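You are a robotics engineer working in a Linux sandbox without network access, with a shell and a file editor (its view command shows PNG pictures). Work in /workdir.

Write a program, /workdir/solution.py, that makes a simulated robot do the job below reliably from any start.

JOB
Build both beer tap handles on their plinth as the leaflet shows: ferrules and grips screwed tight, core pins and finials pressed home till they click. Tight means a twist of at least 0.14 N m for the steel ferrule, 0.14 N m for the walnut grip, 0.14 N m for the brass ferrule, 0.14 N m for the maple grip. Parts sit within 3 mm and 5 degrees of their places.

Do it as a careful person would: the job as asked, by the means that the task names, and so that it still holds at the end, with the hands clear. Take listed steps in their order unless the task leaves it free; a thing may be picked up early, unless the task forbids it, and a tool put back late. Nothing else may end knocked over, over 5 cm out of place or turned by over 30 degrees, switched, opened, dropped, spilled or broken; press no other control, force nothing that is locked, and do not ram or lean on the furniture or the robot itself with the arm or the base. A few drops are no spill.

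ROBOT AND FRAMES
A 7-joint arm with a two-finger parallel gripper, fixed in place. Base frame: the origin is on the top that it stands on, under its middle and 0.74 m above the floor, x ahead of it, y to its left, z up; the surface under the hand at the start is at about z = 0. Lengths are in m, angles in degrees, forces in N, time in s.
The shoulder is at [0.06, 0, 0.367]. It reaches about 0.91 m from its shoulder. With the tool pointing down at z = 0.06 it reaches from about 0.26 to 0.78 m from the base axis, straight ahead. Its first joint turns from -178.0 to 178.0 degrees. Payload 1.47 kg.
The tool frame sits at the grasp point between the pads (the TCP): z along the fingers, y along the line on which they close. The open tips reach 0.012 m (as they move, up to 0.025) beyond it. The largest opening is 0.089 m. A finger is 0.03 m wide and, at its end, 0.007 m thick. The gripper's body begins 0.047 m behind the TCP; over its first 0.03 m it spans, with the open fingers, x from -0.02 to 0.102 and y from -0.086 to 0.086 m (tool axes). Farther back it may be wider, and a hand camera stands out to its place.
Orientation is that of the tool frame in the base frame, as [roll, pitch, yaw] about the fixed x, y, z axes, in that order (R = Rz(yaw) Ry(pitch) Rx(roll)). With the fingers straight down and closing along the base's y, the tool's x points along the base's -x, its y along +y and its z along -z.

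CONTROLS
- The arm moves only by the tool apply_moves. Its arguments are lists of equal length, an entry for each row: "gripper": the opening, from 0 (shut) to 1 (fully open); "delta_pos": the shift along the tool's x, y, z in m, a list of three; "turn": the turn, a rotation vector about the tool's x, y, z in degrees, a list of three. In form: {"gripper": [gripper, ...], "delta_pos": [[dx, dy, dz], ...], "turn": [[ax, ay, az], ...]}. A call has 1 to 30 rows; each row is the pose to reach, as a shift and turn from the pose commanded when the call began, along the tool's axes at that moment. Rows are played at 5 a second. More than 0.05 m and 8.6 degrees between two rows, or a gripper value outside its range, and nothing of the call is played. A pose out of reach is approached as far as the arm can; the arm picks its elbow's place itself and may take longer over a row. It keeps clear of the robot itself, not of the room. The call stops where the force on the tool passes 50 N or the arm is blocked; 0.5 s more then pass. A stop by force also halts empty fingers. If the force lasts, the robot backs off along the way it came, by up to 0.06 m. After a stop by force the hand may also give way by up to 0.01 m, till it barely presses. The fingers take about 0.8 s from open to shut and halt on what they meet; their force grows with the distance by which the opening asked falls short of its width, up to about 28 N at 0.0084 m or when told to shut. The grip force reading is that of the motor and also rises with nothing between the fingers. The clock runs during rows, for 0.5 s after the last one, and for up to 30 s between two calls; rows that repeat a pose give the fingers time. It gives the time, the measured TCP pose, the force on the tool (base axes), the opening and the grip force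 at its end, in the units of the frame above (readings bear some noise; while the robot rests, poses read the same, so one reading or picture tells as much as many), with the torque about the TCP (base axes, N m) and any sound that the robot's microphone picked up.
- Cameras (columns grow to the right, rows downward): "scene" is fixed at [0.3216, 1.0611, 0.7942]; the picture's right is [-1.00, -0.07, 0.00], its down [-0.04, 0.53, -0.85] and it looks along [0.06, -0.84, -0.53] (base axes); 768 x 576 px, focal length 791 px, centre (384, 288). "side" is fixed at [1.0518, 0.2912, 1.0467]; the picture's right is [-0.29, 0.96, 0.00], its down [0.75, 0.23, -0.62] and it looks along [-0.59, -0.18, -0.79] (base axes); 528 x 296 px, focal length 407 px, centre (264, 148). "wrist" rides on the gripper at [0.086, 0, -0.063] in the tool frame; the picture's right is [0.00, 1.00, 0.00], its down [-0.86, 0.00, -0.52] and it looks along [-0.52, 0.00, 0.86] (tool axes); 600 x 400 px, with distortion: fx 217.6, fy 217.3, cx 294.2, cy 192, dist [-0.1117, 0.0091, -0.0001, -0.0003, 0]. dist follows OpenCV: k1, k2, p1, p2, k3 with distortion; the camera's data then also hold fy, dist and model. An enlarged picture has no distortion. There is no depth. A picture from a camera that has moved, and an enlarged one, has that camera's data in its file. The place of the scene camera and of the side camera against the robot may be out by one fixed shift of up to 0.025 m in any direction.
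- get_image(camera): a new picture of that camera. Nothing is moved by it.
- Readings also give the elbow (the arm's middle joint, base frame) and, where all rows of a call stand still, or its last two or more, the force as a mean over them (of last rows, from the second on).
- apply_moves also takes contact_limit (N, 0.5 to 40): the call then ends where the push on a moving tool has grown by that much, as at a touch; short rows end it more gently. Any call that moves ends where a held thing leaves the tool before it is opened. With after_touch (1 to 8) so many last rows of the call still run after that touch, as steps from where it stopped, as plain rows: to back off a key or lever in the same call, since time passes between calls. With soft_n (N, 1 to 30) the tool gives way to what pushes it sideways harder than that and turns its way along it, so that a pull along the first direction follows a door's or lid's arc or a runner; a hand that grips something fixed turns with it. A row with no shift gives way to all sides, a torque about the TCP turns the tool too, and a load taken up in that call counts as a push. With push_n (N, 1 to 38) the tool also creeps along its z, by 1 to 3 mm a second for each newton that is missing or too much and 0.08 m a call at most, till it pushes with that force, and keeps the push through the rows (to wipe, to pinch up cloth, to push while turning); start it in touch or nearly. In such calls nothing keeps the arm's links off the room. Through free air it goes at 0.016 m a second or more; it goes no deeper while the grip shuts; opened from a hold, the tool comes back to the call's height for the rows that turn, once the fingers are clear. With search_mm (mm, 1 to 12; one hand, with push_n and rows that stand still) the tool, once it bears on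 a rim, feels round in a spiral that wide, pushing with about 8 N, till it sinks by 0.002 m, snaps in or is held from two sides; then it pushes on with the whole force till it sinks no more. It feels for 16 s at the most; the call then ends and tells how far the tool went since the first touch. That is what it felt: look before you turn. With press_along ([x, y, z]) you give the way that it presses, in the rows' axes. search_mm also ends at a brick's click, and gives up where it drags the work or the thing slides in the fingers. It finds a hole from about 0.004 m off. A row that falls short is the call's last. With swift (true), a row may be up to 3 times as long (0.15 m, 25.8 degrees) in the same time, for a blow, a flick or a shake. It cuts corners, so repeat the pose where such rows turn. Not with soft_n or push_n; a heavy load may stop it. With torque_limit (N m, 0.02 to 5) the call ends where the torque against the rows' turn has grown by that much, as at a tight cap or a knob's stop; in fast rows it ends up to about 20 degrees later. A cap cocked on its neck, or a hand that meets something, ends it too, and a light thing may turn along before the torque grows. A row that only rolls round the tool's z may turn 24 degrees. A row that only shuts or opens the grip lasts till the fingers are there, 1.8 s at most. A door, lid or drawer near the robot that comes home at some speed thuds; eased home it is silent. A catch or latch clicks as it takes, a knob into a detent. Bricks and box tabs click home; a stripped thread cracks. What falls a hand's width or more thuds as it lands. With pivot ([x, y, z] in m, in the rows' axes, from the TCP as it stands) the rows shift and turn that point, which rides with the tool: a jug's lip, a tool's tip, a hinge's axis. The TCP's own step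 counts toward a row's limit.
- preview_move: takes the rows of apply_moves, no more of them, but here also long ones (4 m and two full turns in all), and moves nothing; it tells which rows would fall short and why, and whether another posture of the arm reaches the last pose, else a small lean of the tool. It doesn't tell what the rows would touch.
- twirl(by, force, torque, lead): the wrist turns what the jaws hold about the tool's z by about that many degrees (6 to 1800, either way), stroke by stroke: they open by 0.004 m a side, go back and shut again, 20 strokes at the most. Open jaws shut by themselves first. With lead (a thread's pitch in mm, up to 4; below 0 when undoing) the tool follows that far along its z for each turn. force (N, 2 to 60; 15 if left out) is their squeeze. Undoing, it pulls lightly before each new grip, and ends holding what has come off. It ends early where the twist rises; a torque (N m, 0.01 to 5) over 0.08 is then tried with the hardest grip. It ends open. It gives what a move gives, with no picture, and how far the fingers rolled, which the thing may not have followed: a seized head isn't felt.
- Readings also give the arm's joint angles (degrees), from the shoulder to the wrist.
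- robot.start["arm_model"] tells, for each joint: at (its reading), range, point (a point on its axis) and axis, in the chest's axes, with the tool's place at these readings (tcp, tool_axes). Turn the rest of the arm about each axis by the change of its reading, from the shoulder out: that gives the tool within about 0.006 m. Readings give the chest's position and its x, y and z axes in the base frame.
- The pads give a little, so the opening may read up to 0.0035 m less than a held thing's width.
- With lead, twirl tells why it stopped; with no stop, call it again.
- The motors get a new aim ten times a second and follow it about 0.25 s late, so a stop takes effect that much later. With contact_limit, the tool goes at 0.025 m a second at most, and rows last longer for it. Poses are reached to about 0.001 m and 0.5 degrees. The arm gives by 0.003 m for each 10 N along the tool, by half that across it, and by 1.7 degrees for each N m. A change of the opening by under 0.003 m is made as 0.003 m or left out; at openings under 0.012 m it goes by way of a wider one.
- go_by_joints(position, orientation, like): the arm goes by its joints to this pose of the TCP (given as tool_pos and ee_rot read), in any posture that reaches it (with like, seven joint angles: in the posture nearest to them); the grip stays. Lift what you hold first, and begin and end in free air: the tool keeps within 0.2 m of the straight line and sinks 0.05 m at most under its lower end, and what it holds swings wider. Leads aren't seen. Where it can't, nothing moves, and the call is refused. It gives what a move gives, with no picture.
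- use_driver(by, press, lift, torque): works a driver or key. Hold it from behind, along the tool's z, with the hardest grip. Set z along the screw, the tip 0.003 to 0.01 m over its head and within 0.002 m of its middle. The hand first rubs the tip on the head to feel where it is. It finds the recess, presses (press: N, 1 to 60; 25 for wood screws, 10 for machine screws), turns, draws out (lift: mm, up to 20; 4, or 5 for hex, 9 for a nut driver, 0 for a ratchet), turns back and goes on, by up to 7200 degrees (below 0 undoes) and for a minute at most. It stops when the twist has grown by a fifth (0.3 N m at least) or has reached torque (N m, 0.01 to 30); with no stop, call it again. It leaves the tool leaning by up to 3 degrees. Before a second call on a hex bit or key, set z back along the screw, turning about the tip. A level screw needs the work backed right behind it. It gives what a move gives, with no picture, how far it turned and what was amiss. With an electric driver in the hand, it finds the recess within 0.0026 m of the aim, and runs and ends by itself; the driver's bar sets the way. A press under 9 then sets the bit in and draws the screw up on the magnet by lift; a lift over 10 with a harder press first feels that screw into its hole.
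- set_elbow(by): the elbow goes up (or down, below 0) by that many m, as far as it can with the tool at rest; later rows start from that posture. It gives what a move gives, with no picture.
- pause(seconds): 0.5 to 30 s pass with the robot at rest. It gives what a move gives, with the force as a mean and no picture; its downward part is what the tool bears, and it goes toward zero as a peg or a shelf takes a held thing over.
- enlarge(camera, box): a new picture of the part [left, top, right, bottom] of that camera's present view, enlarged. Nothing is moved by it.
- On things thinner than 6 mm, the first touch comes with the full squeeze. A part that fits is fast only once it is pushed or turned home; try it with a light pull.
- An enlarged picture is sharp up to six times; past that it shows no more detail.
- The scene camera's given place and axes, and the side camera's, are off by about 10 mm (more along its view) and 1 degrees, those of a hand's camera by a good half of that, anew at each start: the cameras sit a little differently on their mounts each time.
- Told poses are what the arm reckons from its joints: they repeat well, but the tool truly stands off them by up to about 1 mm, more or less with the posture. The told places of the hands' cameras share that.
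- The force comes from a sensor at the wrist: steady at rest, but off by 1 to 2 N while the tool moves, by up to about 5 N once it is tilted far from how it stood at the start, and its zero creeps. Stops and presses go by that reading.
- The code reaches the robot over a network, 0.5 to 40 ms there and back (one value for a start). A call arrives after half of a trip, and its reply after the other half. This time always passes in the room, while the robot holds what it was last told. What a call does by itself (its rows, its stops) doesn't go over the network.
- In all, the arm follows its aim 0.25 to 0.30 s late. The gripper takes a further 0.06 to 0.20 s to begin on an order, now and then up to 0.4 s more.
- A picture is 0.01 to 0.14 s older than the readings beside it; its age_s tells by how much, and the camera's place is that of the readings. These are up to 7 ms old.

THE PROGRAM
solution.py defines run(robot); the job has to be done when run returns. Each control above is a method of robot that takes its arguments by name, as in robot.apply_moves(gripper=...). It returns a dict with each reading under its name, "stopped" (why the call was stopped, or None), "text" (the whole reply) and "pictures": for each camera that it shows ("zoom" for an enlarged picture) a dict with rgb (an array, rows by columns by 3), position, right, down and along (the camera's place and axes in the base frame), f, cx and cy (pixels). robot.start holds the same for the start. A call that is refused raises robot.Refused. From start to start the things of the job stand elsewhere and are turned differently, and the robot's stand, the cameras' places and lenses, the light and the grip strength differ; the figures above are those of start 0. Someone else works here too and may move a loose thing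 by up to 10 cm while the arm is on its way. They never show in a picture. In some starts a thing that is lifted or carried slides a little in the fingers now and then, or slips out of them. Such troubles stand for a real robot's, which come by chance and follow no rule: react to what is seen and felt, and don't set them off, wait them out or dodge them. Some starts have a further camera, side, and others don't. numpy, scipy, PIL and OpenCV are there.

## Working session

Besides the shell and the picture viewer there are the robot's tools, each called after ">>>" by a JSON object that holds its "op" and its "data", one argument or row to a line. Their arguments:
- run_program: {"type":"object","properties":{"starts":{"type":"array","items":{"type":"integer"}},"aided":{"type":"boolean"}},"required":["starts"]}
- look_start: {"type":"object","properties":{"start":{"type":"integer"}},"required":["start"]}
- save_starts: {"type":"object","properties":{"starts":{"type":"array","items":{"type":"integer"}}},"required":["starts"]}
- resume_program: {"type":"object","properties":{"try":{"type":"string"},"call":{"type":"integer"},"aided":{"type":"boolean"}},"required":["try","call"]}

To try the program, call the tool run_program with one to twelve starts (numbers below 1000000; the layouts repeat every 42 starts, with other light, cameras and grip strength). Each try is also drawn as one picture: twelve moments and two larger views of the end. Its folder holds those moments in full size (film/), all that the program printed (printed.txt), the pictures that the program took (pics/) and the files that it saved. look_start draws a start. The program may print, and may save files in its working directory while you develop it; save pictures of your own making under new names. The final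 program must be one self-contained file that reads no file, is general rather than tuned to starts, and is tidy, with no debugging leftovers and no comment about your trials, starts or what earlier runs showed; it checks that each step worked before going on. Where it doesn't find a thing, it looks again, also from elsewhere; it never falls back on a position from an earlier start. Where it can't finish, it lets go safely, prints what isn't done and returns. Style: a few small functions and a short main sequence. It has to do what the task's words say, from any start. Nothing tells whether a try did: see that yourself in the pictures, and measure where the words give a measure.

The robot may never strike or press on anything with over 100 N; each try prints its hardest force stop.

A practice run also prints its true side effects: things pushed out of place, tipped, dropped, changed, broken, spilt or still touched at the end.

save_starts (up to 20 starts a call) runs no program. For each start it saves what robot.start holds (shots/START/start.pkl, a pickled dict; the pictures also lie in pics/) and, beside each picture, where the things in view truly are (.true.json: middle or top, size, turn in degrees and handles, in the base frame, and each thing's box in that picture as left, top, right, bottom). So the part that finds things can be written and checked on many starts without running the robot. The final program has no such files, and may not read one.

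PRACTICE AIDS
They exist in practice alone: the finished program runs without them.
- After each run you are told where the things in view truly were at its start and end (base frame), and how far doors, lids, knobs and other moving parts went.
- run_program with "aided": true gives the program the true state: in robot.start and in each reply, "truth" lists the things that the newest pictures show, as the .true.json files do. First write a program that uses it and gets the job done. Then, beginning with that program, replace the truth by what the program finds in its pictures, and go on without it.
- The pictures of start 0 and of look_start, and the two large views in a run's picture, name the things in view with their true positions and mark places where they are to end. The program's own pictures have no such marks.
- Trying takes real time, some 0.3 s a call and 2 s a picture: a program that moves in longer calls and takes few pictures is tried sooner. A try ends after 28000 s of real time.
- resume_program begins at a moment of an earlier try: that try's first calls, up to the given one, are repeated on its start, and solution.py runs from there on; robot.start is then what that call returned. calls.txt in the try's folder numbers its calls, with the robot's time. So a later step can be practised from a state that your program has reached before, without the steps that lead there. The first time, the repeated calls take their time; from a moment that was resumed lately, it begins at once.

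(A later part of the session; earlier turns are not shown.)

```bash
cd /workdir; for R in $(ls -d runs/* | tail -2); do echo $R; head -12 $R/log.txt | cut -c1-250; grep -E "FIX|MOUNT|CPU|REFUSED|preview|joints" $R/log.txt | cut -c1-300; tail -1 $R/calls.txt; done
```

```text
runs/013_start12
1 mv3  t 1.2 [0.4562, -0.0764, 0.4004] [-179.9, 0.1, -180.0] F [0.0, 0.2, 0.0] Tz 0.0 q [-100, -51, 61, 117, 43, 93, 131] w 0.0888 | 
2 preview_move {'stopped': None, 'every row is in reach': '', 'pictures': {}}
3 mv20  t 6.1 [0.284, -0.2088, 0.4943] [-177.9, -12.8, -52.1] F [0.0, 0.6, -0.3] Tz 0.0 q [-59, -43, 9, 129, 8, 82, 0] w 0.0888 | 
4 mv3  t 6.8 [0.2796, -0.2101, 0.4965] [-178.5, -13.2, -49.5] F [0.4, 0.2, -0.1] Tz 0.01 q [-58, -44, 8, 129, 8, 82, -2] w 0.0888 | out of reach, approached as far as the arm can: row 1 (row 1: the arm would meet the robot's body; short by 0.008 m an
5 mv1  t 7.6 [0.2788, -0.2108, 0.4972] [-179.1, -13.7, -48.4] F [0.0, 0.3, 0.1] Tz 0.01 q [-58, -44, 8, 129, 7, 81, -3] w 0.0888 | out of reach, approached as far as the arm can: row 1 (row 1: the arm would meet the robot's body; short by 0.006 m and
2 preview_move {'stopped': None, 'every row is in reach': '', 'pictures': {}}
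5 7.6 s apply_moves
runs/013_start5
1 mv3  t 1.2 [0.3143, -0.2419, 0.3998] [-180.0, 0.1, -180.0] F [0.2, 0.1, 0.1] Tz 0.0 q [-48, -25, 4, 129, 2, 76, 135] w 0.0889 | 
2 preview_move {'stopped': None, 'every row is in reach': '', 'pictures': {}}
3 mv20  t 5.8 [0.3183, -0.1666, 0.4856] [-176.0, -11.3, -52.6] F [-0.3, 0.3, 0.4] Tz -0.01 q [-17, -43, -10, 130, -8, 81, 28] w 0.0889 | 
4 mv5  t 7.3 [0.3174, -0.1553, 0.5001] [179.9, -14.0, -31.0] F [0.0, 0.2, 0.4] Tz -0.01 q [-11, -46, -11, 129, -11, 82, 12] w 0.0889 | mean force: [0.01, 0.25, 0.63]
5 mv1  t 8.0 [0.3163, -0.1548, 0.5003] [179.9, -14.0, -31.1] F [0.2, 0.1, 0.2] Tz -0.01 q [-11, -46, -11, 129, -11, 83, 12] w 0.0889 | 
6 enlarge plinth
7 enlarge plinth
9 mv8  t 13.0 [0.3436, -0.1717, 0.3641] [179.9, 5.0, -31.4] F [-0.3, -0.1, 0.1] Tz 0.0 q [-9, -26, -19, 133, -8, 76, 8] w 0.0889 | mean force: [0.07, -0.05, -0.11]
10 mv1  t 13.8 [0.3431, -0.1715, 0.3652] [-179.6, 5.1, -31.4] F [-0.1, 0.0, 0.1] Tz 0.01 q [-9, -26, -19, 133, -7, 77, 8] w 0.0889 | 
11 enlarge plinth
13 mv14  t 17.2 [0.2481, 0.1278, 0.3638] [-179.8, 5.1, 34.3] F [-0.1, 0.2, 0.3] Tz 0.0 q [24, -47, 7, 148, 5, 84, -6] w 0.0889 | mean force: [-0.61, 0.37, 0.22]
14 mv1  t 17.9 [0.2497, 0.1283, 0.3653] [179.8, 4.8, 34.3] F [-0.4, 0.3, 0.2] Tz 0.01 q [24, -47, 7, 148, 5, 84, -6] w 0.0889 | 
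2 preview_move {'stopped': None, 'every row is in reach': '', 'pictures': {}}
FIX stand [0. 0. 0.] 0.0 0.0
FIX plinth [ 0.2742 -0.0897  0.    ] -134.9 0.64
FIX steel rack [0.4301 0.0737 0.    ] -134.8 0.65
FIX brass rack [ 0.1259 -0.2596  0.    ] -131.0 0.52
FIX leaflet [ 0.3465 -0.2596  0.005 ] -135.6 0.77
FIX leaflet foot [ 0.3465 -0.2596  0.    ] -135.6 0.0
MOUNT [-0.0039  0.0013  0.0019 -0.0055 -0.0028  0.005 ]
104 preview_move {'stopped': None, 'would fall short': 'row 14, 15, 16 (row 14: joint 2, 7 at its end (1 is at the shoulder); short by 0.02 m and 101.0 degrees; another posture of the arm reaches the last pose)', 'pictures': {}}
107 go_by_joints {'position': [0.47503587393339225, -0.17391153885911453, 0.42], 'orientation': [180, 0, -22.735035386025192], 'like': [-22.735035386025192, 0, 0, 105, 0, 75, 0]} t 120.6 [0.4752, -0.1744, 0.4201] [180.0, 0.0, -22.7] F [-0.2, 0.2, 0.1] Tz -0.01 q [-22, -6, -1, 108, 0, 78, 0] w 0.0889
CPU 19.546374343
220 220.6 s enlarge
```

```bash
cd /workdir && ls -la . src dev runs && wc -l src/*.py && cat src/a_head.py src/b_shape.py src/c_models.py
```

```text
.:
total 84
drwxr-xr-x  9 agent agent  4096 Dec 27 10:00 .
drwxr-xr-x 22 root  root   4096 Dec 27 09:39 ..
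drwxr-xr-x  2 agent agent  4096 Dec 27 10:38 dev
-rw-r--r--  1 agent agent   562 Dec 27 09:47 mont.py
drwxr-xr-x  2 agent agent  4096 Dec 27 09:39 pics
drwxr-xr-x 18 agent agent  4096 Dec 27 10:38 runs
drwxr-xr-x 50 agent agent  4096 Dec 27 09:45 shots
-rw-r--r--  1 agent agent 38513 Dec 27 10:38 solution.py
drwxr-xr-x  2 agent agent  4096 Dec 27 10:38 src
drwxr-xr-x  3 agent agent  4096 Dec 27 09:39 start0
-rw-r--r--  1 agent agent   548 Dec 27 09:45 tab.py
drwxr-xr-x  2 agent agent  4096 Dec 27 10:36 v

dev:
total 104
drwxr-xr-x 2 agent agent 4096 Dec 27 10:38 .
drwxr-xr-x 9 agent agent 4096 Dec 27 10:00 ..
-rw-r--r-- 1 agent agent 2145 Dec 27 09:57 ba.py
-rw-r--r-- 1 agent agent 4291 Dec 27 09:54 base.py
-rw-r--r-- 1 agent agent  489 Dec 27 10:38 data.py
-rw-r--r-- 1 agent agent 2331 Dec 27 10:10 dims.py
-rw-r--r-- 1 agent agent 1676 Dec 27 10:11 f1.py
-rw-r--r-- 1 agent agent 1454 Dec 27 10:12 f2.py
-rw-r--r-- 1 agent agent 2682 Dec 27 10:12 f3.py
-rw-r--r-- 1 agent agent  606 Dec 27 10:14 f4.py
-rw-r--r-- 1 agent agent  820 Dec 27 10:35 f5.py
-rw-r--r-- 1 agent agent 1322 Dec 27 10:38 lib.py
-rw-r--r-- 1 agent agent  488 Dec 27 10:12 mounts.pkl
-rw-r--r-- 1 agent agent 1173 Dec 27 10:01 over.py
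-rw-r--r-- 1 agent agent 1371 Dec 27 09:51 p1.py
-rw-r--r-- 1 agent agent 1761 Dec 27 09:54 p2.py
-rw-r--r-- 1 agent agent 2832 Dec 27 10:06 p3.py
-rw-r--r-- 1 agent agent  870 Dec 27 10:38 p4.py
-rw-r--r-- 1 agent agent  447 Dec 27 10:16 show.sh
-rw-r--r-- 1 agent agent 1944 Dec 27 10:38 trace.py
-rw-r--r-- 1 agent agent  246 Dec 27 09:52 truth.py
-rw-r--r-- 1 agent agent 1057 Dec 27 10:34 w.py
-rw-r--r-- 1 agent agent 2966 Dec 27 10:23 x.py
-rw-r--r-- 1 agent agent 1552 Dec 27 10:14 x1.py
-rw-r--r-- 1 agent agent 1285 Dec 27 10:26 x2.py

runs:
total 72
drwxr-xr-x 18 agent agent 4096 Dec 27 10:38 .
drwxr-xr-x  9 agent agent 4096 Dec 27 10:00 ..
drwxr-xr-x  4 agent agent 4096 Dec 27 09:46 004_start2
drwxr-xr-x  4 agent agent 4096 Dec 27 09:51 005_start2
drwxr-xr-x  4 agent agent 4096 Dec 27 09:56 006_start0
drwxr-xr-x  4 agent agent 4096 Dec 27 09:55 006_start17
drwxr-xr-x  4 agent agent 4096 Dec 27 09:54 006_start5
drwxr-xr-x  4 agent agent 4096 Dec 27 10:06 007_start12
drwxr-xr-x  4 agent agent 4096 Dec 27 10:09 007_start30
drwxr-xr-x  4 agent agent 4096 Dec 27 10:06 007_start5
drwxr-xr-x  4 agent agent 4096 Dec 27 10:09 007_start9
drwxr-xr-x  4 agent agent 4096 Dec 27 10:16 008_start9
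drwxr-xr-x  4 agent agent 4096 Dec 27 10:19 009_start9
drwxr-xr-x  4 agent agent 4096 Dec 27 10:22 010_start9
drwxr-xr-x  4 agent agent 4096 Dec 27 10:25 011_start9
drwxr-xr-x  4 agent agent 4096 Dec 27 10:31 012_start9
drwxr-xr-x  4 agent agent 4096 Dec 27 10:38 013_start12
drwxr-xr-x  4 agent agent 4096 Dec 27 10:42 013_start5

src:
total 64
drwxr-xr-x 2 agent agent 4096 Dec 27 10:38 .
drwxr-xr-x 9 agent agent 4096 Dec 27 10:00 ..
-rw-r--r-- 1 agent agent 1405 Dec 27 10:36 a_head.py
-rw-r--r-- 1 agent agent 5135 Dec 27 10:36 b_shape.py
-rw-r--r-- 1 agent agent 1569 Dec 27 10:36 c_models.py
-rw-r--r-- 1 agent agent 9000 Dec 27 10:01 d_view.py
-rw-r--r-- 1 agent agent 5039 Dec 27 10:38 e_arm.py
-rw-r--r-- 1 agent agent 4275 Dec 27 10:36 f_room.py
-rw-r--r-- 1 agent agent 5340 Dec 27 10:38 g_travel.py
-rw-r--r-- 1 agent agent 3936 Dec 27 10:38 h_find.py
   53 src/a_head.py
   88 src/b_shape.py
   22 src/c_models.py
  165 src/d_view.py
  124 src/e_arm.py
   87 src/f_room.py
  114 src/g_travel.py
   76 src/h_find.py
  729 total
"""Builds the two beer tap handles on their plinth, in the order of the leaflet.

Things are found by fitting the outlines of their known shapes to pictures of the hand camera. A part that lies is
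stood up on a free spot first, so that every part is fitted with the fingers pointing down its axis.
"""
import functools
import itertools

import cv2
import numpy as np
from numpy.linalg import norm
from scipy import ndimage
from scipy.spatial.transform import Rotation

MM = 0.001
X, Y, Z = np.eye(3)


# ---------------------------------------------------------------- geometry

def unit(v):
    return v / np.maximum(norm(v, axis=-1, keepdims=True), 1e-12)


def turn(axis, degrees):
    return Rotation.from_rotvec(np.multiply.outer(np.radians(degrees), axis)).as_matrix()


def heading(v):
    return np.degrees(np.arctan2(v[1], v[0]))


def level(degrees):
    return turn(Z, degrees) @ X


def angle(a, b):
    return np.degrees(np.arccos(np.clip(np.sum(unit(a) * unit(b), axis=-1), -1, 1)))


def frame_along(axis):
    """A rotation whose z is the given axis."""
    side = unit(np.cross(Y if abs(axis[1]) < 0.9 else X, axis))
    return np.column_stack([side, np.cross(axis, side), axis])


def grid(*ranges):
    return np.stack(np.meshgrid(*ranges, indexing="ij"), -1).reshape(-1, len(ranges))


def span(reach, step):
    return np.arange(-round(reach / step), round(reach / step) + 1) * step


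class Shape:
    """Boxes (low corner, high corner) and turned profiles (origin, [(radius, height), ...]), given in mm."""

    def __init__(self, boxes=(), lathes=(), step=1.5):
        self.boxes = [np.array(box) * MM for box in boxes]
        self.lathes = [(np.array(origin) * MM, np.array(profile) * MM) for origin, profile in lathes]
        self.step = step * MM
        edges = [edge for box in self.boxes for edge in self.box_edges(*box)]
        edges += [ring for lathe in self.lathes for ring in self.rings(*lathe)]
        self.point, self.tangent, self.face_a, self.face_b = np.concatenate(edges, axis=1)
        self.sharp = angle(self.face_a, self.face_b) > 28
        self.walls = np.array([wall for lathe in self.lathes for wall in self.wall_samples(*lathe)]).reshape(-1, 6)

    def box_edges(self, low, high):
        for along, side_a, side_b in itertools.product(range(3), (0, 1), (0, 1)):
            a, b = (along + 1) % 3, (along + 2) % 3
            places = np.arange(low[along] + self.step / 2, high[along], self.step)
            edge = np.zeros((4, len(places), 3))
            edge[0, :, along], edge[0, :, a], edge[0, :, b] = places, (low, high)[side_a][a], (low, high)[side_b][b]
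            edge[1, :, along], edge[2, :, a], edge[3, :, b] = 1, 2 * side_a - 1, 2 * side_b - 1
            yield edge

    def rings(self, origin, profile):
        faces = unit(np.diff(profile, axis=0))[:, ::-1] * [1, -1]
        for (radius, height), below, above in zip(profile[1:-1], faces, faces[1:]):
            out = level(np.linspace(0, 360, max(12, int(2 * np.pi * radius / self.step)), endpoint=False))
            yield np.array([origin + radius * out + height * Z, np.cross(Z, out),
                            below[0] * out + below[1] * Z, above[0] * out + above[1] * Z])

    def wall_samples(self, origin, profile):
        for start, end in zip(profile, profile[1:]):
            outward, upward = unit(end - start)[::-1] * [1, -1]
            count = max(1, round(norm(end - start) / self.step))
            for share in (np.arange(count) + 0.5) / count if outward > 0.1 else ():
                radius, height = start + share * (end - start)
                yield *(origin + height * Z), radius, outward, upward

    def inside(self, points):
        """Which points lie in the solid; holes count as filled."""
        found = np.zeros(points.shape[:-1], bool)
        for low, high in self.boxes:
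            found |= np.all((points > low) & (points < high), axis=-1)
        for origin, profile in self.lathes:
            rim = profile[profile[:, 1].argmin():len(profile) - profile[::-1, 1].argmax()]
            local = points - origin
            found |= np.hypot(local[..., 0], local[..., 1]) < np.interp(local[..., 2], *rim.T[::-1], left=0, right=0)
        return found

    def outline(self, eye):
        """Points, tangents and (on the silhouette only) outward normals of the edges seen from eye."""
        sight = eye - self.point
        sees_a, sees_b = np.sum(sight * self.face_a, 1) > 0, np.sum(sight * self.face_b, 1) > 0
        rim = sees_a != sees_b
        keep = rim | (sees_a & self.sharp)
        parts = [(self.point[keep], self.tangent[keep], ((self.face_a + self.face_b) * rim[:, None])[keep])]
        centre, (radius, outward, upward) = self.walls[:, :3], self.walls[:, 3:].T
        sight = eye - centre
        cosine = (radius * outward - upward * sight[:, 2]) / (outward * norm(sight[:, :2], axis=1) + 1e-9)
        ok = abs(cosine) < 1
        for side in (-1, 1):
            bearing = np.arctan2(sight[ok, 1], sight[ok, 0]) + side * np.arccos(cosine[ok])
            out = np.column_stack([np.cos(bearing), np.sin(bearing), 0 * bearing])
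            parts.append((centre[ok] + radius[ok, None] * out, outward[ok, None] * Z - upward[ok, None] * out,
                          outward[ok, None] * out + upward[ok, None] * Z))
        point, tangent, normal = (np.concatenate(column) for column in zip(*parts))
        ray = point + unit(eye - point) * (np.array([1.5, 4, 8, 13, 20, 30]) * MM)[:, None, None] + normal * 0.3 * MM
        seen = ~self.inside(ray).any(0)
        return point[seen], tangent[seen], normal[seen]

    def surface(self):
        """Points all over the solid, for keeping clear of it."""
        clouds = [grid(*(np.linspace(a, b, int((b - a) / (2 * self.step)) + 2) for a, b in zip(low, high)))
                  for low, high in self.boxes]
        clouds = [c[(c == c.max(0)).any(1) | (c == c.min(0))[:, :2].any(1)] for c in clouds]
        clouds += [wall[:3] + wall[3] * level(np.linspace(0, 360, int(3 * wall[3] / self.step) + 2))
                   for wall in self.walls[::2]]
        return np.concatenate(clouds + [self.point[::2]])


def turned(*profile):
    """A turned part about its middle; the profile runs from the axis at the foot round to the axis at the top."""
    radii, heights = np.transpose(profile)
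    length = heights.min() + heights.max()
    shape = Shape(lathes=[((0, 0, -length / 2), profile)])
    shape.length, shape.radius = length * MM, radii.max() * MM
    return shape


def bored(*wall):
    return turned((5.7, wall[0][1] + 3), (5.7, wall[0][1]), *wall, (5.7, wall[-1][1]), (5.7, wall[-1][1] - 3))


FERRULE = turned((5.7, 3), (5.7, 0), (12.6, 0), (13, 2), (13, 16.7), (10.8, 24.2), (3.7, 24.2), (3.7, 37), (0, 37))
GRIP = bored((11.3, 0), (13, 10), (14.9, 25), (16.4, 40), (17, 50), (16.9, 57), (15.6, 62))
PIN = turned((0, 0), (4.9, 0), (4.9, 98), (0, 98))
WIDE_COLLAR, SLIM_COLLAR = (bored((radius, 0.3), (radius, 11.7)) for radius in (17.8, 15.8))
BARREL = bored((15.5, 0), (17.6, 6), (19.5, 14), (19.8, 21), (19.5, 28), (17.6, 36), (15.5, 42))
HOP_CONE = bored((15, 0), (19.6, 9), (17.6, 17.3), (20.5, 18.3), (16.9, 25.4), (19.8, 26.4), (13.6, 35.4), (16.6, 36.4),
                 (12, 42))
BALL = turned((5.7, 3), (5.7, 0), (8.5, 0), *((15 * np.cos(a), 14 + 15 * np.sin(a)) for a in np.radians(range(-45, 91, 15))))
ACORN = turned((5.7, 3), (5.7, 0), (11, 0), (13.6, 4), (14, 9), (13.6, 14), (12.1, 20), (9.6, 25), (5.2, 29.5), (0, 32))
STUD = [(0, 0), (15.3, 0), (15.3, 2), (4.8, 2), (4.8, 16), (0, 16)]
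PLINTH = Shape([((-99.8, -39.8, 0), (99.8, 39.8, 21.3)), ((-120, -12, 0), (-100, 12, 2)), ((100, -12, 0), (120, 12, 2))],
               [((side * 52, 0, 22), STUD) for side in (-1, 1)], step=2)
RACK = Shape([((-70, -120, 0), (70, 120, 13.7)), ((-20, 83, 13.7), (20, 113, 39.6))], step=3)
LEAFLET = Shape([((-210, 0, 0), (210, 3, 297))], step=6)
LEAFLET_FOOT = Shape([((-210, 0, 0), (210, 193, 5))], step=6)
STAND = Shape([((-180, -128, 75), (140, 205, 100))], [((0, 0, 0), [(0, 0), (120, 0), (120, 75), (0, 75)])], step=6)
```

```bash
cd /workdir && cat src/d_view.py src/e_arm.py
```

```text
# ---------------------------------------------------------------- pictures

class View:
    """An enlarged (distortion-free) picture of the hand camera; mount is the camera's error, shared by all views."""

    def __init__(self, picture, mount):
        axes = np.column_stack([picture["right"], picture["down"], picture["along"]])
        self.told_axes, self.told_eye = Rotation.from_matrix(axes).as_matrix(), np.array(picture["position"])
        self.mount, self.f = mount, picture["f"]
        self.middle = np.array([picture["cx"], picture["cy"]]) - 0.5
        self.size = np.array(picture["rgb"].shape[1::-1])
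        red, green, blue = np.log(picture["rgb"].astype(np.float32) + 12).transpose(2, 0, 1)
        self.tones = cv2.GaussianBlur(np.dstack([(red + 2 * green + blue) / 4, red - green, blue - green]), (0, 0), 0.9)
        dx, dy = (cv2.Sobel(self.tones, cv2.CV_32F, *order) / 8 for order in ((1, 0), (0, 1)))
        power = np.sum(dx * dx + dy * dy, axis=2)
        self.faint = max(0.012, 2.5 * float(np.sqrt(np.median(power))))
        doubled = np.dstack([np.sum(dx * dx - dy * dy, axis=2), 2 * np.sum(dx * dy, axis=2)])
        across = np.arctan2(doubled[..., 1], doubled[..., 0]) / 2
        step = np.dstack([np.cos(across), np.sin(across)])
        pixels = np.dstack(np.meshgrid(*map(np.arange, self.size)))
        crest = (power >= self.read(power, pixels + step)) & (power > self.read(power, pixels - step))
        self.crests = doubled * (crest / (power + self.faint ** 2))[..., None].astype(np.float32)
        self.blurred = {}

    @property
    def axes(self):
        return self.told_axes @ Rotation.from_rotvec(self.mount[:3]).as_matrix()

    @property
    def eye(self):
        return self.told_eye + self.told_axes @ self.mount[3:]

    def project(self, points):
        local = (points - self.eye) @ self.axes
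        return self.middle + self.f * local[..., :2] / np.maximum(local[..., 2:], 0.01)

    def pixel_size(self, point):
        return max((point - self.eye) @ self.axes[:, 2], 0.01) / self.f

    def shows(self, pixels, margin=2):
        return np.all((pixels > margin) & (pixels < self.size - 1 - margin), axis=-1)

    @staticmethod
    def read(image, pixels):
        flat = pixels.reshape(-1, 2).astype(np.float32)
        flat = np.pad(flat, ((0, -len(flat) % 512), (0, 0))).reshape(-1, 512, 2)
        values = cv2.remap(image, flat, None, cv2.INTER_LINEAR)
        return values.reshape(-1, *image.shape[2:])[:pixels.size // 2].reshape(pixels.shape[:-1] + image.shape[2:])

    def edges(self, blur):
        """Edge directions as doubled angles, of length 1 on a clear edge and spread over blur pixels."""
        blur = max(1.0, round(2 * blur) / 2)
        if blur not in self.blurred:
            spread = cv2.GaussianBlur(self.crests, (0, 0), blur) * (2.5 * blur)
            self.blurred[blur] = spread / np.maximum(norm(spread, axis=2, keepdims=True), 1)
        return self.blurred[blur]

    def outline(self, shape, rotation, place):
        """The shape's outline: points, their unit normals in the picture, and which lie on the silhouette."""
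        point, tangent, outward = (v @ rotation.T for v in shape.outline((self.eye - place) @ rotation))
        pixel, along, out = self.project(place + point + MM * np.array([0 * point, tangent, outward]))
        normal = unit(along - pixel)[:, ::-1] * [1, -1]
        normal *= np.where(np.sum(normal * (out - pixel), axis=1) < 0, -1, 1)[:, None]
        return place + point, normal, outward.any(axis=1)

    def edge_match(self, pixels, normals, blur):
        doubled = np.column_stack([normals[:, 0] ** 2 - normals[:, 1] ** 2, 2 * normals[:, 0] * normals[:, 1]])
        return np.einsum("...nk,nk->...n", self.read(self.edges(blur), pixels), doubled.astype(np.float32))

    def edge_offsets(self, pixels, normals, reach):
        """How far along each normal the likeliest edge lies, in pixels, and how clear it is."""
        steps = span(reach + 2, 1)
        lanes = np.array([-1.5, 0, 1.5])[:, None, None, None] * (normals[:, ::-1] * [1, -1])[:, None]
        tones = self.read(self.tones, pixels[:, None] + steps[:, None] * normals[:, None] + lanes).mean(0)
        slope = norm(tones[:, 2:] - tones[:, :-2], axis=2) / 2
        before, here, after = slope[:, :-2], slope[:, 1:-1], slope[:, 2:]
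        offset = steps[2:-2] + (before - after) / np.minimum(2 * (before - 2 * here + after), -1e-9)
        clear = here / (here + 1.5 * self.faint) * ((here >= before) & (here > after) & (here > 0.4 * self.faint))
        best = np.arange(len(pixels)), np.argmax(clear * np.exp(-(steps[2:-2] / reach) ** 2), axis=1)
        return offset[best] * (clear[best] > 0), clear[best]


# ---------------------------------------------------------------- fitting shapes to pictures

class Thing:
    """A shape at a pose; freedom holds, as rows, the turns and shifts that a fit may give it."""

    def __init__(self, name, shape, place, rotation, freedom=np.eye(6)):
        self.name, self.shape, self.place, self.rotation, self.freedom = name, shape, place, rotation, freedom
        self.score = 0.0

    @property
    def axis(self):
        return self.rotation[:, 2]

    def at(self, local):
        return self.place + local @ self.rotation.T


ON_BENCH = np.eye(6)[[2, 3, 4]]


def edge_equations(thing, view, slip, reach):
    """Linear equations that draw the outline onto the edges; columns: thing's twist, mount's twist, view's slip."""
    points, normals, _ = view.outline(thing.shape, thing.rotation, thing.place)
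    pixels, size = view.project(points) + slip * view.f, view.pixel_size(thing.place)
    reach = max(reach / size, 1.5)
    seen = view.shows(pixels, reach + 3)
    if seen.sum() < 10:
        return np.zeros((0, 14)), np.zeros(0)
    points, normals = points[seen], normals[seen]
    offset, clear = view.edge_offsets(pixels[seen], normals, reach)
    local = (points - view.eye) @ view.axes
    pull = np.column_stack([normals, -np.sum(normals * local[:, :2], axis=1) / local[:, 2]]) / local[:, 2:]
    world = pull @ view.axes.T
    rows = np.hstack([np.cross(points - thing.place, world), world, -np.cross(local, pull), -pull, normals]) * view.f
    weight = np.sqrt(clear / (1 + (3 * offset / reach) ** 2)) / max(reach, 2)
    return rows * weight[:, None], offset * weight


def fit(things, views, reaches, calibrate=False):
    """Move the things (and, if asked, the camera's mount) till their outlines lie on the pictures' edges."""
    starts = np.cumsum([6 + 2 * len(views)] + [len(thing.freedom) for thing in things])
    slips, mount = np.zeros((len(views), 2)), views[0].mount
    prior = np.r_[np.array([0.01] * 3 + [0.007] * 3) * (1 if calibrate else 1e-5), np.full(slips.size, 0.0015)] ** -2
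    for reach in reaches:
        matrix = np.diag(np.r_[prior, np.concatenate([t.freedom ** 2 @ ([20] * 3 + [2e4] * 3) for t in things])])
        target = np.r_[-prior * np.r_[mount * calibrate, slips.ravel()], np.zeros(starts[-1] - starts[0])]
        for (i, thing), (k, view) in itertools.product(enumerate(things), enumerate(views)):
            rows, offsets = edge_equations(thing, view, slips[k], reach * MM)
            rows = np.hstack([rows[:, :6] @ thing.freedom.T, rows[:, 6:]])
            columns = np.r_[starts[i]:starts[i + 1], 0:6, 6 + 2 * k, 7 + 2 * k]
            matrix[np.ix_(columns, columns)] += rows.T @ rows
            target[columns] += rows.T @ offsets
        step = np.linalg.solve(matrix, target)
        mount += step[:6] * calibrate
        slips += step[6:starts[0]].reshape(-1, 2)
        for i, thing in enumerate(things):
            twist = step[starts[i]:starts[i + 1]] @ thing.freedom
            thing.rotation = Rotation.from_rotvec(twist[:3]).as_matrix() @ thing.rotation
            thing.place = thing.place + twist[3:]
    for thing in things:
        thing.score = np.mean(np.concatenate([outline_match(thing, *pair) for pair in zip(views, slips)] + [[0]]))
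    return slips


def outline_match(thing, view, slip):
    points, normals, _ = view.outline(thing.shape, thing.rotation, thing.place)
    pixels = view.project(points) + slip * view.f
    return view.edge_match(pixels, normals, 0.5 * MM / view.pixel_size(thing.place))[view.shows(pixels)]


def search(shape, views, rotations, places, blur, samples=60):
    """How well the outline matches the pictures' edges, for each rotation (rows) and place (columns)."""
    centre = places.mean(0)
    total, count = np.zeros((2, len(rotations), len(places)))
    for view, (i, rotation) in itertools.product(views, enumerate(rotations)):
        points, normals, _ = view.outline(shape, rotation, centre)
        some = np.linspace(0, len(points) - 1, samples).astype(int)
        pixels = view.project(points[some] - centre + places[:, None])
        total[i] += view.edge_match(pixels, normals[some], blur / view.pixel_size(centre)).sum(1)
        count[i] += view.shows(pixels).sum(1)
    return total / (count + samples / 4)


# ---------------------------------------------------------------- the arm

SHOULDER = np.array([0.06, 0, 0.367])
OPEN = 0.0888
CAMERA = np.array([0.086, 0, -0.063])


def down(yaw, tilt=0):
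    """Fingers down with the camera side toward yaw; a positive tilt raises that side."""
    return turn(Z, yaw) @ np.diag([1.0, -1, -1]) @ turn(Y, tilt)


def polar(place):
    return heading(place - SHOULDER), norm((place - SHOULDER)[:2])


def from_polar(bearing, radius, height):
    return SHOULDER * [1, 1, 0] + radius * level(bearing) + height * Z


def rotation_vector(rotation):
    return Rotation.from_matrix(rotation).as_rotvec(degrees=True)


def lean_and_roll(place, rotation):
    """A tool orientation as a lean of the fingers and a roll of the wrist, seen from the arm's bearing."""
    own = turn(Z, -polar(place)[0]) @ rotation
    lean = unit(np.cross(-Z, own[:, 2])) * angle(-Z, own[:, 2])
    return lean, heading(Rotation.from_rotvec(-lean, degrees=True).apply(own[:, 0]))


def arc(start, goal, wrist=0):
    """Poses from start to goal that go round the shoulder and never roll the last joint (now at wrist) past its stop."""
    ends = np.array([np.hstack([*polar(place), place[2], *lean_and_roll(place, rotation)])
                     for place, rotation in (start, goal)])
    ends[0, 6] -= 360 * round((ends[0, 6] + wrist) / 360)
    change = ends[1] - ends[0]
    length = norm([np.radians(change[0]) * ends[:, 1].max(), *change[1:3]])
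    count = int(max(length / 0.04, (abs(change[0] + change[6]) + norm(change[3:6])) / 8)) + 1
    return [(from_polar(*v[:3]), turn(Z, v[0]) @ Rotation.from_rotvec(v[3:6], degrees=True).as_matrix() @ down(v[6]))
            for v in np.linspace(*ends, count + 1)[1:]]


def line(start, goal, step=0.04):
    """Poses along the straight way from start to goal."""
    twist = rotation_vector(start[1].T @ goal[1])
    count = int(max(norm(goal[0] - start[0]) / step, norm(twist) / 8)) + 1
    return [(start[0] + share * (goal[0] - start[0]), start[1] @ turn(unit(twist), share * norm(twist)))
            for share in np.arange(1, count + 1) / count]


def camera_frame(point, place, rotation):
    return ((point - place) @ rotation - CAMERA) @ turn(Y, -31.1) @ turn(Z, 90)


class Trouble(Exception):
    """A step did not go as it should."""


class Arm:
    def __init__(self, robot):
        self.robot, self.state = robot, robot.start
        self.opening = min(robot.start["grip_width"], OPEN)
        self.lens, self.mount = robot.start["pictures"]["wrist"], np.zeros(6)

    @property
    def place(self):
        return np.array(self.state["tool_pos"])

    @property
    def rotation(self):
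        return Rotation.from_euler("xyz", self.state["ee_rot"], degrees=True).as_matrix()

    @property
    def pose(self):
        return self.place, self.rotation

    @property
    def width(self):
        return self.state["grip_width"]

    @property
    def joints(self):
        return self.state["joint angles"]

    def call(self, control, **arguments):
        self.state = getattr(self.robot, control)(**arguments)
        return self.state

    def rows(self, poses):
        place, rotation = self.pose
        return {"gripper": [float(np.clip(self.opening / OPEN, 0, 1))] * len(poses),
                "delta_pos": [((p - place) @ rotation).tolist() for p, _ in poses],
                "turn": [rotation_vector(rotation.T @ r).tolist() for _, r in poses]}

    def follow(self, poses, **options):
        """Play the poses in calls of a length and a total turn that the robot takes; ends at a stop."""
        for first in range(0, len(poses), 20):
            if self.call("apply_moves", **self.rows(poses[first:first + 20]), **options)["stopped"]:
                break
        return self.state

    def can_follow(self, poses):
        """Whether the robot foresees no row falling short; a preview takes few rows, but long ones."""
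        stride = len(poses) // 30 + 1
        return not self.robot.preview_move(**self.rows(poses[::-stride][::-1])).get("would fall short")

    def move(self, place, rotation=None, step=0.04, **options):
        return self.follow(line(self.pose, (place, self.rotation if rotation is None else rotation), step), **options)

    def grip(self, opening):
        self.opening = opening
        return self.follow([self.pose])

    def picture(self, point, half):
        """An enlarged picture of the hand camera that reaches half (m) above and below the point."""
        lens, local = self.lens, camera_frame(point, *self.pose)
        flat = np.clip(local[:2] / max(local[2], 0.01), -1.6, 1.6)
        pixel = [lens["cx"], lens["cy"]] + lens["f"] * flat * np.polyval([*lens["dist"][1::-1], 1], flat @ flat)
        reach = np.clip(lens["f"] * half / norm(local), 34, 190) * np.array([1.5, 1])
        pixel = np.clip(pixel, reach, lens["rgb"].shape[1::-1] - reach)
        box = np.r_[pixel - reach, pixel + reach].tolist()
        return View(self.robot.enlarge(camera="wrist", box=box)["pictures"]["zoom"], self.mount)
```

```bash
cd /workdir && cat src/f_room.py src/g_travel.py src/h_find.py
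```

```text
# ---------------------------------------------------------------- keeping clear

def tip_reach(width):
    """How far the fingertips stand beyond the TCP at this opening."""
    return np.sqrt(0.055 ** 2 - (0.0355 - (OPEN - width) / 2) ** 2) - 0.030


def hand_boxes(opening, width):
    """One half (y > 0) of the hand, over its stroke from opening to width and drawn out backward along its way in.

    Each row holds a low corner, a high corner and the room that this piece needs besides.
    """
    inner, outer, tips = width / 2, opening / 2, tip_reach(width)
    return np.array([(-0.015, inner, -0.3, 0.015, outer + 0.007, tips, 0),
                     (-0.015, inner, -0.3, 0.015, outer + 0.014, tips - 0.011, 0),
                     (-0.016, inner, -0.3, 0.016, outer + 0.028, tips - 0.036, 0.002),
                     (-0.020, 0, -0.3, 0.020, max(outer + 0.042, 0.055), -0.035, 0.002),
                     (0, 0, -0.3, 0.104, 0.027, -0.047, 0.004),
                     (-0.040, 0, -0.3, 0.040, 0.055, -0.075, 0.003),
                     (-0.062, 0, -0.3, 0.050, 0.025, -0.088, 0.003),
                     (-0.050, 0, -0.3, 0.050, 0.050, -0.130, 0.006)])


def box_corners(boxes):
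    return np.concatenate([grid(box[[0, 3]], [-box[4], box[4]], box[[2, 5]]) for box in boxes])


def wrist_of(place, rotation):
    """The middle of the wrist; its joint lies 0.076 m off the tool's axis, to any side."""
    return place - 0.246 * rotation[:, 2]


def stretch(place, rotation):
    """How far the wrist joint is from the shoulder."""
    local = (wrist_of(place, rotation) - SHOULDER) @ rotation
    return np.hypot(norm(local[:2]) - 0.076, local[2])


def within_reach(place, rotation):
    return 0.15 < stretch(place, rotation) < 0.635 and polar(wrist_of(place, rotation))[1] > 0.19


def segment_distance(points, start, end):
    share = np.clip((points - start) @ (end - start) / max(norm(end - start) ** 2, 1e-9), 0, 1)
    return norm(points - start - share[:, None] * (end - start), axis=1)


class Room:
    """What the hand has to keep clear of: the things, the bench and the walls behind and beside the plinth."""

    def __init__(self, things):
        self.plinth = next((thing for thing in things if thing.shape is PLINTH), None)
        self.points = np.concatenate([thing.at(thing.shape.surface) for thing in things])
        self.tall = self.points[self.points[:, 2] > 0.045][::3]

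    def wall_gap(self, points):
        if self.plinth is None:
            return 1.0
        return np.min([0.53, 0.33] - ((points - self.plinth.place) @ self.plinth.rotation)[:, :2])

    def arm_gap(self, place, rotation):
        wrist = wrist_of(place, rotation)
        out, length = unit(wrist - SHOULDER), np.clip(stretch(place, rotation), 0.1, 0.64)
        rise = np.degrees(np.arccos(np.clip((length ** 2 - 0.0344) / (0.596 * length), -1, 1)))
        elbow = SHOULDER + 0.298 * turn(unit(np.cross(out, Z)), rise) @ out
        tall = np.vstack([self.tall, wrist * [1, 1, 0]])
        along = (tall - wrist) @ rotation[:, 2]
        across = norm(tall - wrist - along[:, None] * rotation[:, 2], axis=1)
        return min(np.hypot(np.maximum(across - 0.076, 0), along).min() - 0.055,
                   segment_distance(tall, wrist, elbow).min() - 0.07)

    def gap(self, place, rotation, boxes, enough=0.03):
        """The least distance between the arm at this pose and anything in the room, up to enough."""
        corners = place + box_corners(boxes) @ rotation.T
        near = np.all((self.points > corners.min(0) - enough) & (self.points < corners.max(0) + enough), axis=1)
        local = (self.points[near] - place) @ rotation
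        local[:, 1] = abs(local[:, 1])
        outside = np.maximum(np.maximum(boxes[:, None, :3] - local, local - boxes[:, None, 3:6]), 0)
        gaps = np.sqrt(np.einsum("bnk,bnk->bn", outside, outside).min(axis=1, initial=1))
        gaps = np.minimum(gaps, corners[:, 2].reshape(len(boxes), -1).min(axis=1) + 0.002) - boxes[:, 6]
        return min(gaps.min(), self.wall_gap(corners), self.arm_gap(place, rotation), enough)

    def hides(self, point, eye, radius):
        above = self.tall[self.tall[:, 2] > point[2] + 0.04]
        return bool((segment_distance(above, point, eye) < radius).any())


# ---------------------------------------------------------------- getting about

class Job:
    """The arm, and where everything was last seen."""

    def __init__(self, robot):
        self.arm = Arm(robot)
        self.things = {"stand": Thing("stand", STAND, np.zeros(3), np.eye(3))}
        self.held = None

    def room(self, *without):
        return Room([thing for name, thing in self.things.items() if name not in without])

    def boxes(self):
        """The hand as it is now, with a box round what it holds."""
        if self.held is None:
            return hand_boxes(self.arm.opening, self.arm.opening)
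        load = self.held.at(self.held.shape.surface)
        box = [load[:, 0].min(), 0, load[:, 2].min(), *abs(load[:, :2]).max(0), load[:, 2].max(), 0]
        return np.vstack([hand_boxes(self.arm.width, self.arm.width), box])


def raised(pose, height):
    """The pose lifted to at least this height, and drawn to where the arm reaches it with ease."""
    (bearing, radius), height = polar(pose[0]), max(height, pose[0][2])
    radii = sorted(np.r_[radius, np.arange(0.2, 0.8, 0.02)], key=lambda other: abs(other - radius))
    places = (from_polar(bearing, other, height) for other in radii if other >= 0.2)
    return next((place for place in places if within_reach(place, pose[1])), pose[0]), pose[1]


def way_to(job, goal):
    """Poses up, across and down to the goal, no higher than the things in between call for."""
    room, boxes, start, best = job.room(), job.boxes(), job.arm.pose, (-np.inf, None)
    for height in np.arange(0.13, 0.46, 0.04):
        first, last = raised(start, height), raised(goal, height)
        across = [raised(pose, 0) for pose in arc(first, last, job.arm.joints[6])]
        up, downward = line(start, first), line(last, goal)
        gap = min(min(room.gap(*pose, boxes) for pose in across),
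                  min(room.gap(*pose, boxes) for pose in up + downward) + 0.027)
        if gap > best[0]:
            corners = up + [first] + across + [last] + downward
            best = gap, [pose for pair in zip([start] + corners, corners) for pose in line(*pair, step=0.049)]
        if gap > 0.029:
            break
    return best[1]


def unwind(job):
    """Bring the joints back to their plain posture, high over the bench."""
    arm = job.arm
    middle = polar(job.things["plinth"].place)[0] if "plinth" in job.things else polar(arm.place)[0]
    for bearing in (middle, middle + 25, middle - 25):
        place, rotation = from_polar(bearing, 0.45, 0.42), down(bearing)
        arm.follow(way_to(job, (place, rotation)))
        try:
            return arm.call("go_by_joints", position=place.tolist(), orientation=[180, 0, float(bearing)],
                            like=[float(bearing), 0, 0, 105, 0, 75, 0])
        except arm.robot.Refused:
            continue


def travel(job, goal, onward=()):
    """Go to a pose in free air, in a posture from which the poses onward can be reached too."""
    arm = job.arm
    way = way_to(job, goal)
    if not arm.can_follow(way + list(onward)):
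        unwind(job)
        way = way_to(job, goal)
        if not arm.can_follow(way + list(onward)):
            raise Trouble("a pose is out of reach")
    if arm.follow(way)["stopped"]:
        raise Trouble("stopped on the way: " + arm.state["stopped"])
    arm.move(*goal)
    if norm(arm.place - goal[0]) > 4 * MM:
        raise Trouble("the arm fell short")


def view_poses(point, height, lean):
    """Tool poses, all round a point, from which the hand camera sees it clear of the fingers."""
    for direction in range(0, 360, 20):
        bearing, radius = polar(point + (height - point[2]) * np.tan(np.radians(lean)) * level(direction))
        eye = from_polar(bearing, np.clip(radius, 0.32, 0.76), height)
        wanted = np.degrees(np.arctan2((point - eye) @ level(bearing), height - point[2])) + 15
        for tilt in np.arange(np.clip(wanted, -5, 35), -6, -5):
            place, rotation = eye - down(bearing, tilt) @ CAMERA, down(bearing, tilt)
            if polar(wrist_of(place, rotation))[1] > 0.235:
                across, downward, depth = camera_frame(point, place, rotation)
                if -0.7 < downward / depth < 0.08 and abs(across / depth) < 1 and within_reach(place, rotation):
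                    yield place, rotation
                break


def look(job, point, half, count=2, height=0.38, lean=25):
    """Pictures of a point from several sides, as far apart as can be."""
    room, views, sights = job.room(), [], []
    poses = [pose for pose in view_poses(point, height, lean) if room.gap(*pose, job.boxes()) > 0.029]
    eyes = [place + rotation @ CAMERA for place, rotation in poses]
    hidden = [room.hides(point, eye, min(half / 2, 0.03)) for eye in eyes]
    left = list(range(len(poses)))
    while left and len(views) < count:
        best = max(left, key=lambda i: min([angle(eyes[i] - point, sight) for sight in sights] + [2 * lean])
                   - 25 * norm(poses[i][0] - job.arm.place) - 40 * hidden[i])
        left.remove(best)
        try:
            travel(job, poses[best])
        except Trouble:
            continue
        views.append(job.arm.picture(point, half))
        sights.append(eyes[best] - point)
    if not views:
        raise Trouble("no place to look from")
    return views


# ---------------------------------------------------------------- finding the plinth, racks and leaflet

def best_poses(shape, views, rotations, places, blur, count=1, apart=0.05):
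    """The best matches of a search that lie apart from each other, as (rotation, place)."""
    scores = search(shape, views, rotations, places, blur)
    best, found = scores.max(0), []
    for _ in range(count):
        j = best.argmax()
        found.append((rotations[scores[:, j].argmax()], places[j]))
        best[norm(places - places[j], axis=1) < apart] = -1
    return found


def fixture(name, shape, views, rotations, places, count=1):
    """The best fit of a thing that stands flat on the bench."""
    things = [Thing(name, shape, place, rotation, ON_BENCH)
              for rotation, place in best_poses(shape, views, rotations, places, 6 * MM, count)]
    for thing in things:
        fit([thing], views, [10, 10, 7, 7, 5, 5, 3, 3])
    return max(things, key=lambda thing: thing.score)


def find_plinth(job):
    """Find the plinth from high up, then measure it, and the hand camera's mount with it, from close by."""
    arm, scene = job.arm, job.arm.robot.start["pictures"]["scene"]
    aim = polar(scene["position"] - np.array(scene["along"]) * scene["position"][2] / scene["along"][2])[0]
    arm.opening = OPEN
    arm.move(*raised(arm.pose, 0.4))
    for bearing in aim + np.array([0, 35, -35, 70, -70]):
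        travel(job, (from_polar(bearing, 0.30, 0.50), down(bearing, 14)))
        middle = from_polar(bearing, 0.34, 0)
        overview = [arm.picture(middle + side * level(bearing + 90), 0.3) for side in (-0.15, 0.15)]
        places = middle + grid(span(0.24, 0.007), span(0.33, 0.007), [0]) @ turn(Z, bearing).T
        plinth = fixture("plinth", PLINTH, overview, turn(Z, np.arange(0, 180, 5)), places, 5)
        views = look(job, plinth.place, 0.12, 3, 0.42)
        fit([plinth], views, [8, 8, 5, 5, 3, 3, 2, 2, 1.5, 1.5], calibrate=True)
        if plinth.score > 0.45:
            if (plinth.place - SHOULDER) @ plinth.rotation[:, 1] < 0:
                plinth.rotation = plinth.rotation @ turn(Z, 180)
            job.things["plinth"] = plinth
            return overview, views
        arm.mount[:] = 0
    raise Trouble("the plinth was not found")


def find_fixtures(job, views):
    plinth = job.things["plinth"]
    places = grid(span(0.11, 0.008), span(0.11, 0.008), [0])
    turns = turn(Z, span(40, 4)) @ plinth.rotation
    for name, side in (("steel rack", -1), ("brass rack", 1)):
        job.things[name] = fixture(name, RACK, views, turns, plinth.at(places + [side * 0.24, 0, 0]), 3)
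    leaflet = fixture("leaflet", LEAFLET, views, turns @ turn(X, -30), plinth.at(places + [0, 0.18, 0.005]), 3)
    job.things["leaflet"] = leaflet
    job.things["leaflet foot"] = Thing("leaflet foot", LEAFLET_FOOT, leaflet.place * [1, 1, 0], leaflet.rotation @ turn(X, 30))


def calibrate(job, views):
    """Close pictures of the plinth with the wrist rolled far to each side fix the camera's mount."""
    plinth = job.things["plinth"]
    bearing, radius = polar(plinth.place)
    for roll in (-110, 0, 110):
        poses = [(from_polar(bearing, max(radius, 0.24), height), down(bearing + roll)) for height in (0.17, 0.22, 0.3, 0.36)]
        travel(job, next((pose for pose in poses if job.room().gap(*pose, job.boxes()) > 0.029), poses[-1]))
        views = views + [job.arm.picture(plinth.place + 0.02 * Z, 0.11)]
    fit([plinth], views, [4, 4, 3, 3, 2, 2] + [1.5] * 6 + [1] * 4, calibrate=True)


def survey_views(job):
    """Pictures of the whole work area, each piece of it from three sides."""
    views = []
    for u, v in ((-0.28, -0.17), (-0.28, 0.1), (0, 0.07), (0.28, 0.1), (0.28, -0.17), (0, -0.17)):
        bearing, radius = polar(job.things["plinth"].at(np.array([u, v, 0])))
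        views += look(job, from_polar(bearing, max(radius, 0.17), 0.015), 0.2, 3, 0.45, 20)
    return views
```

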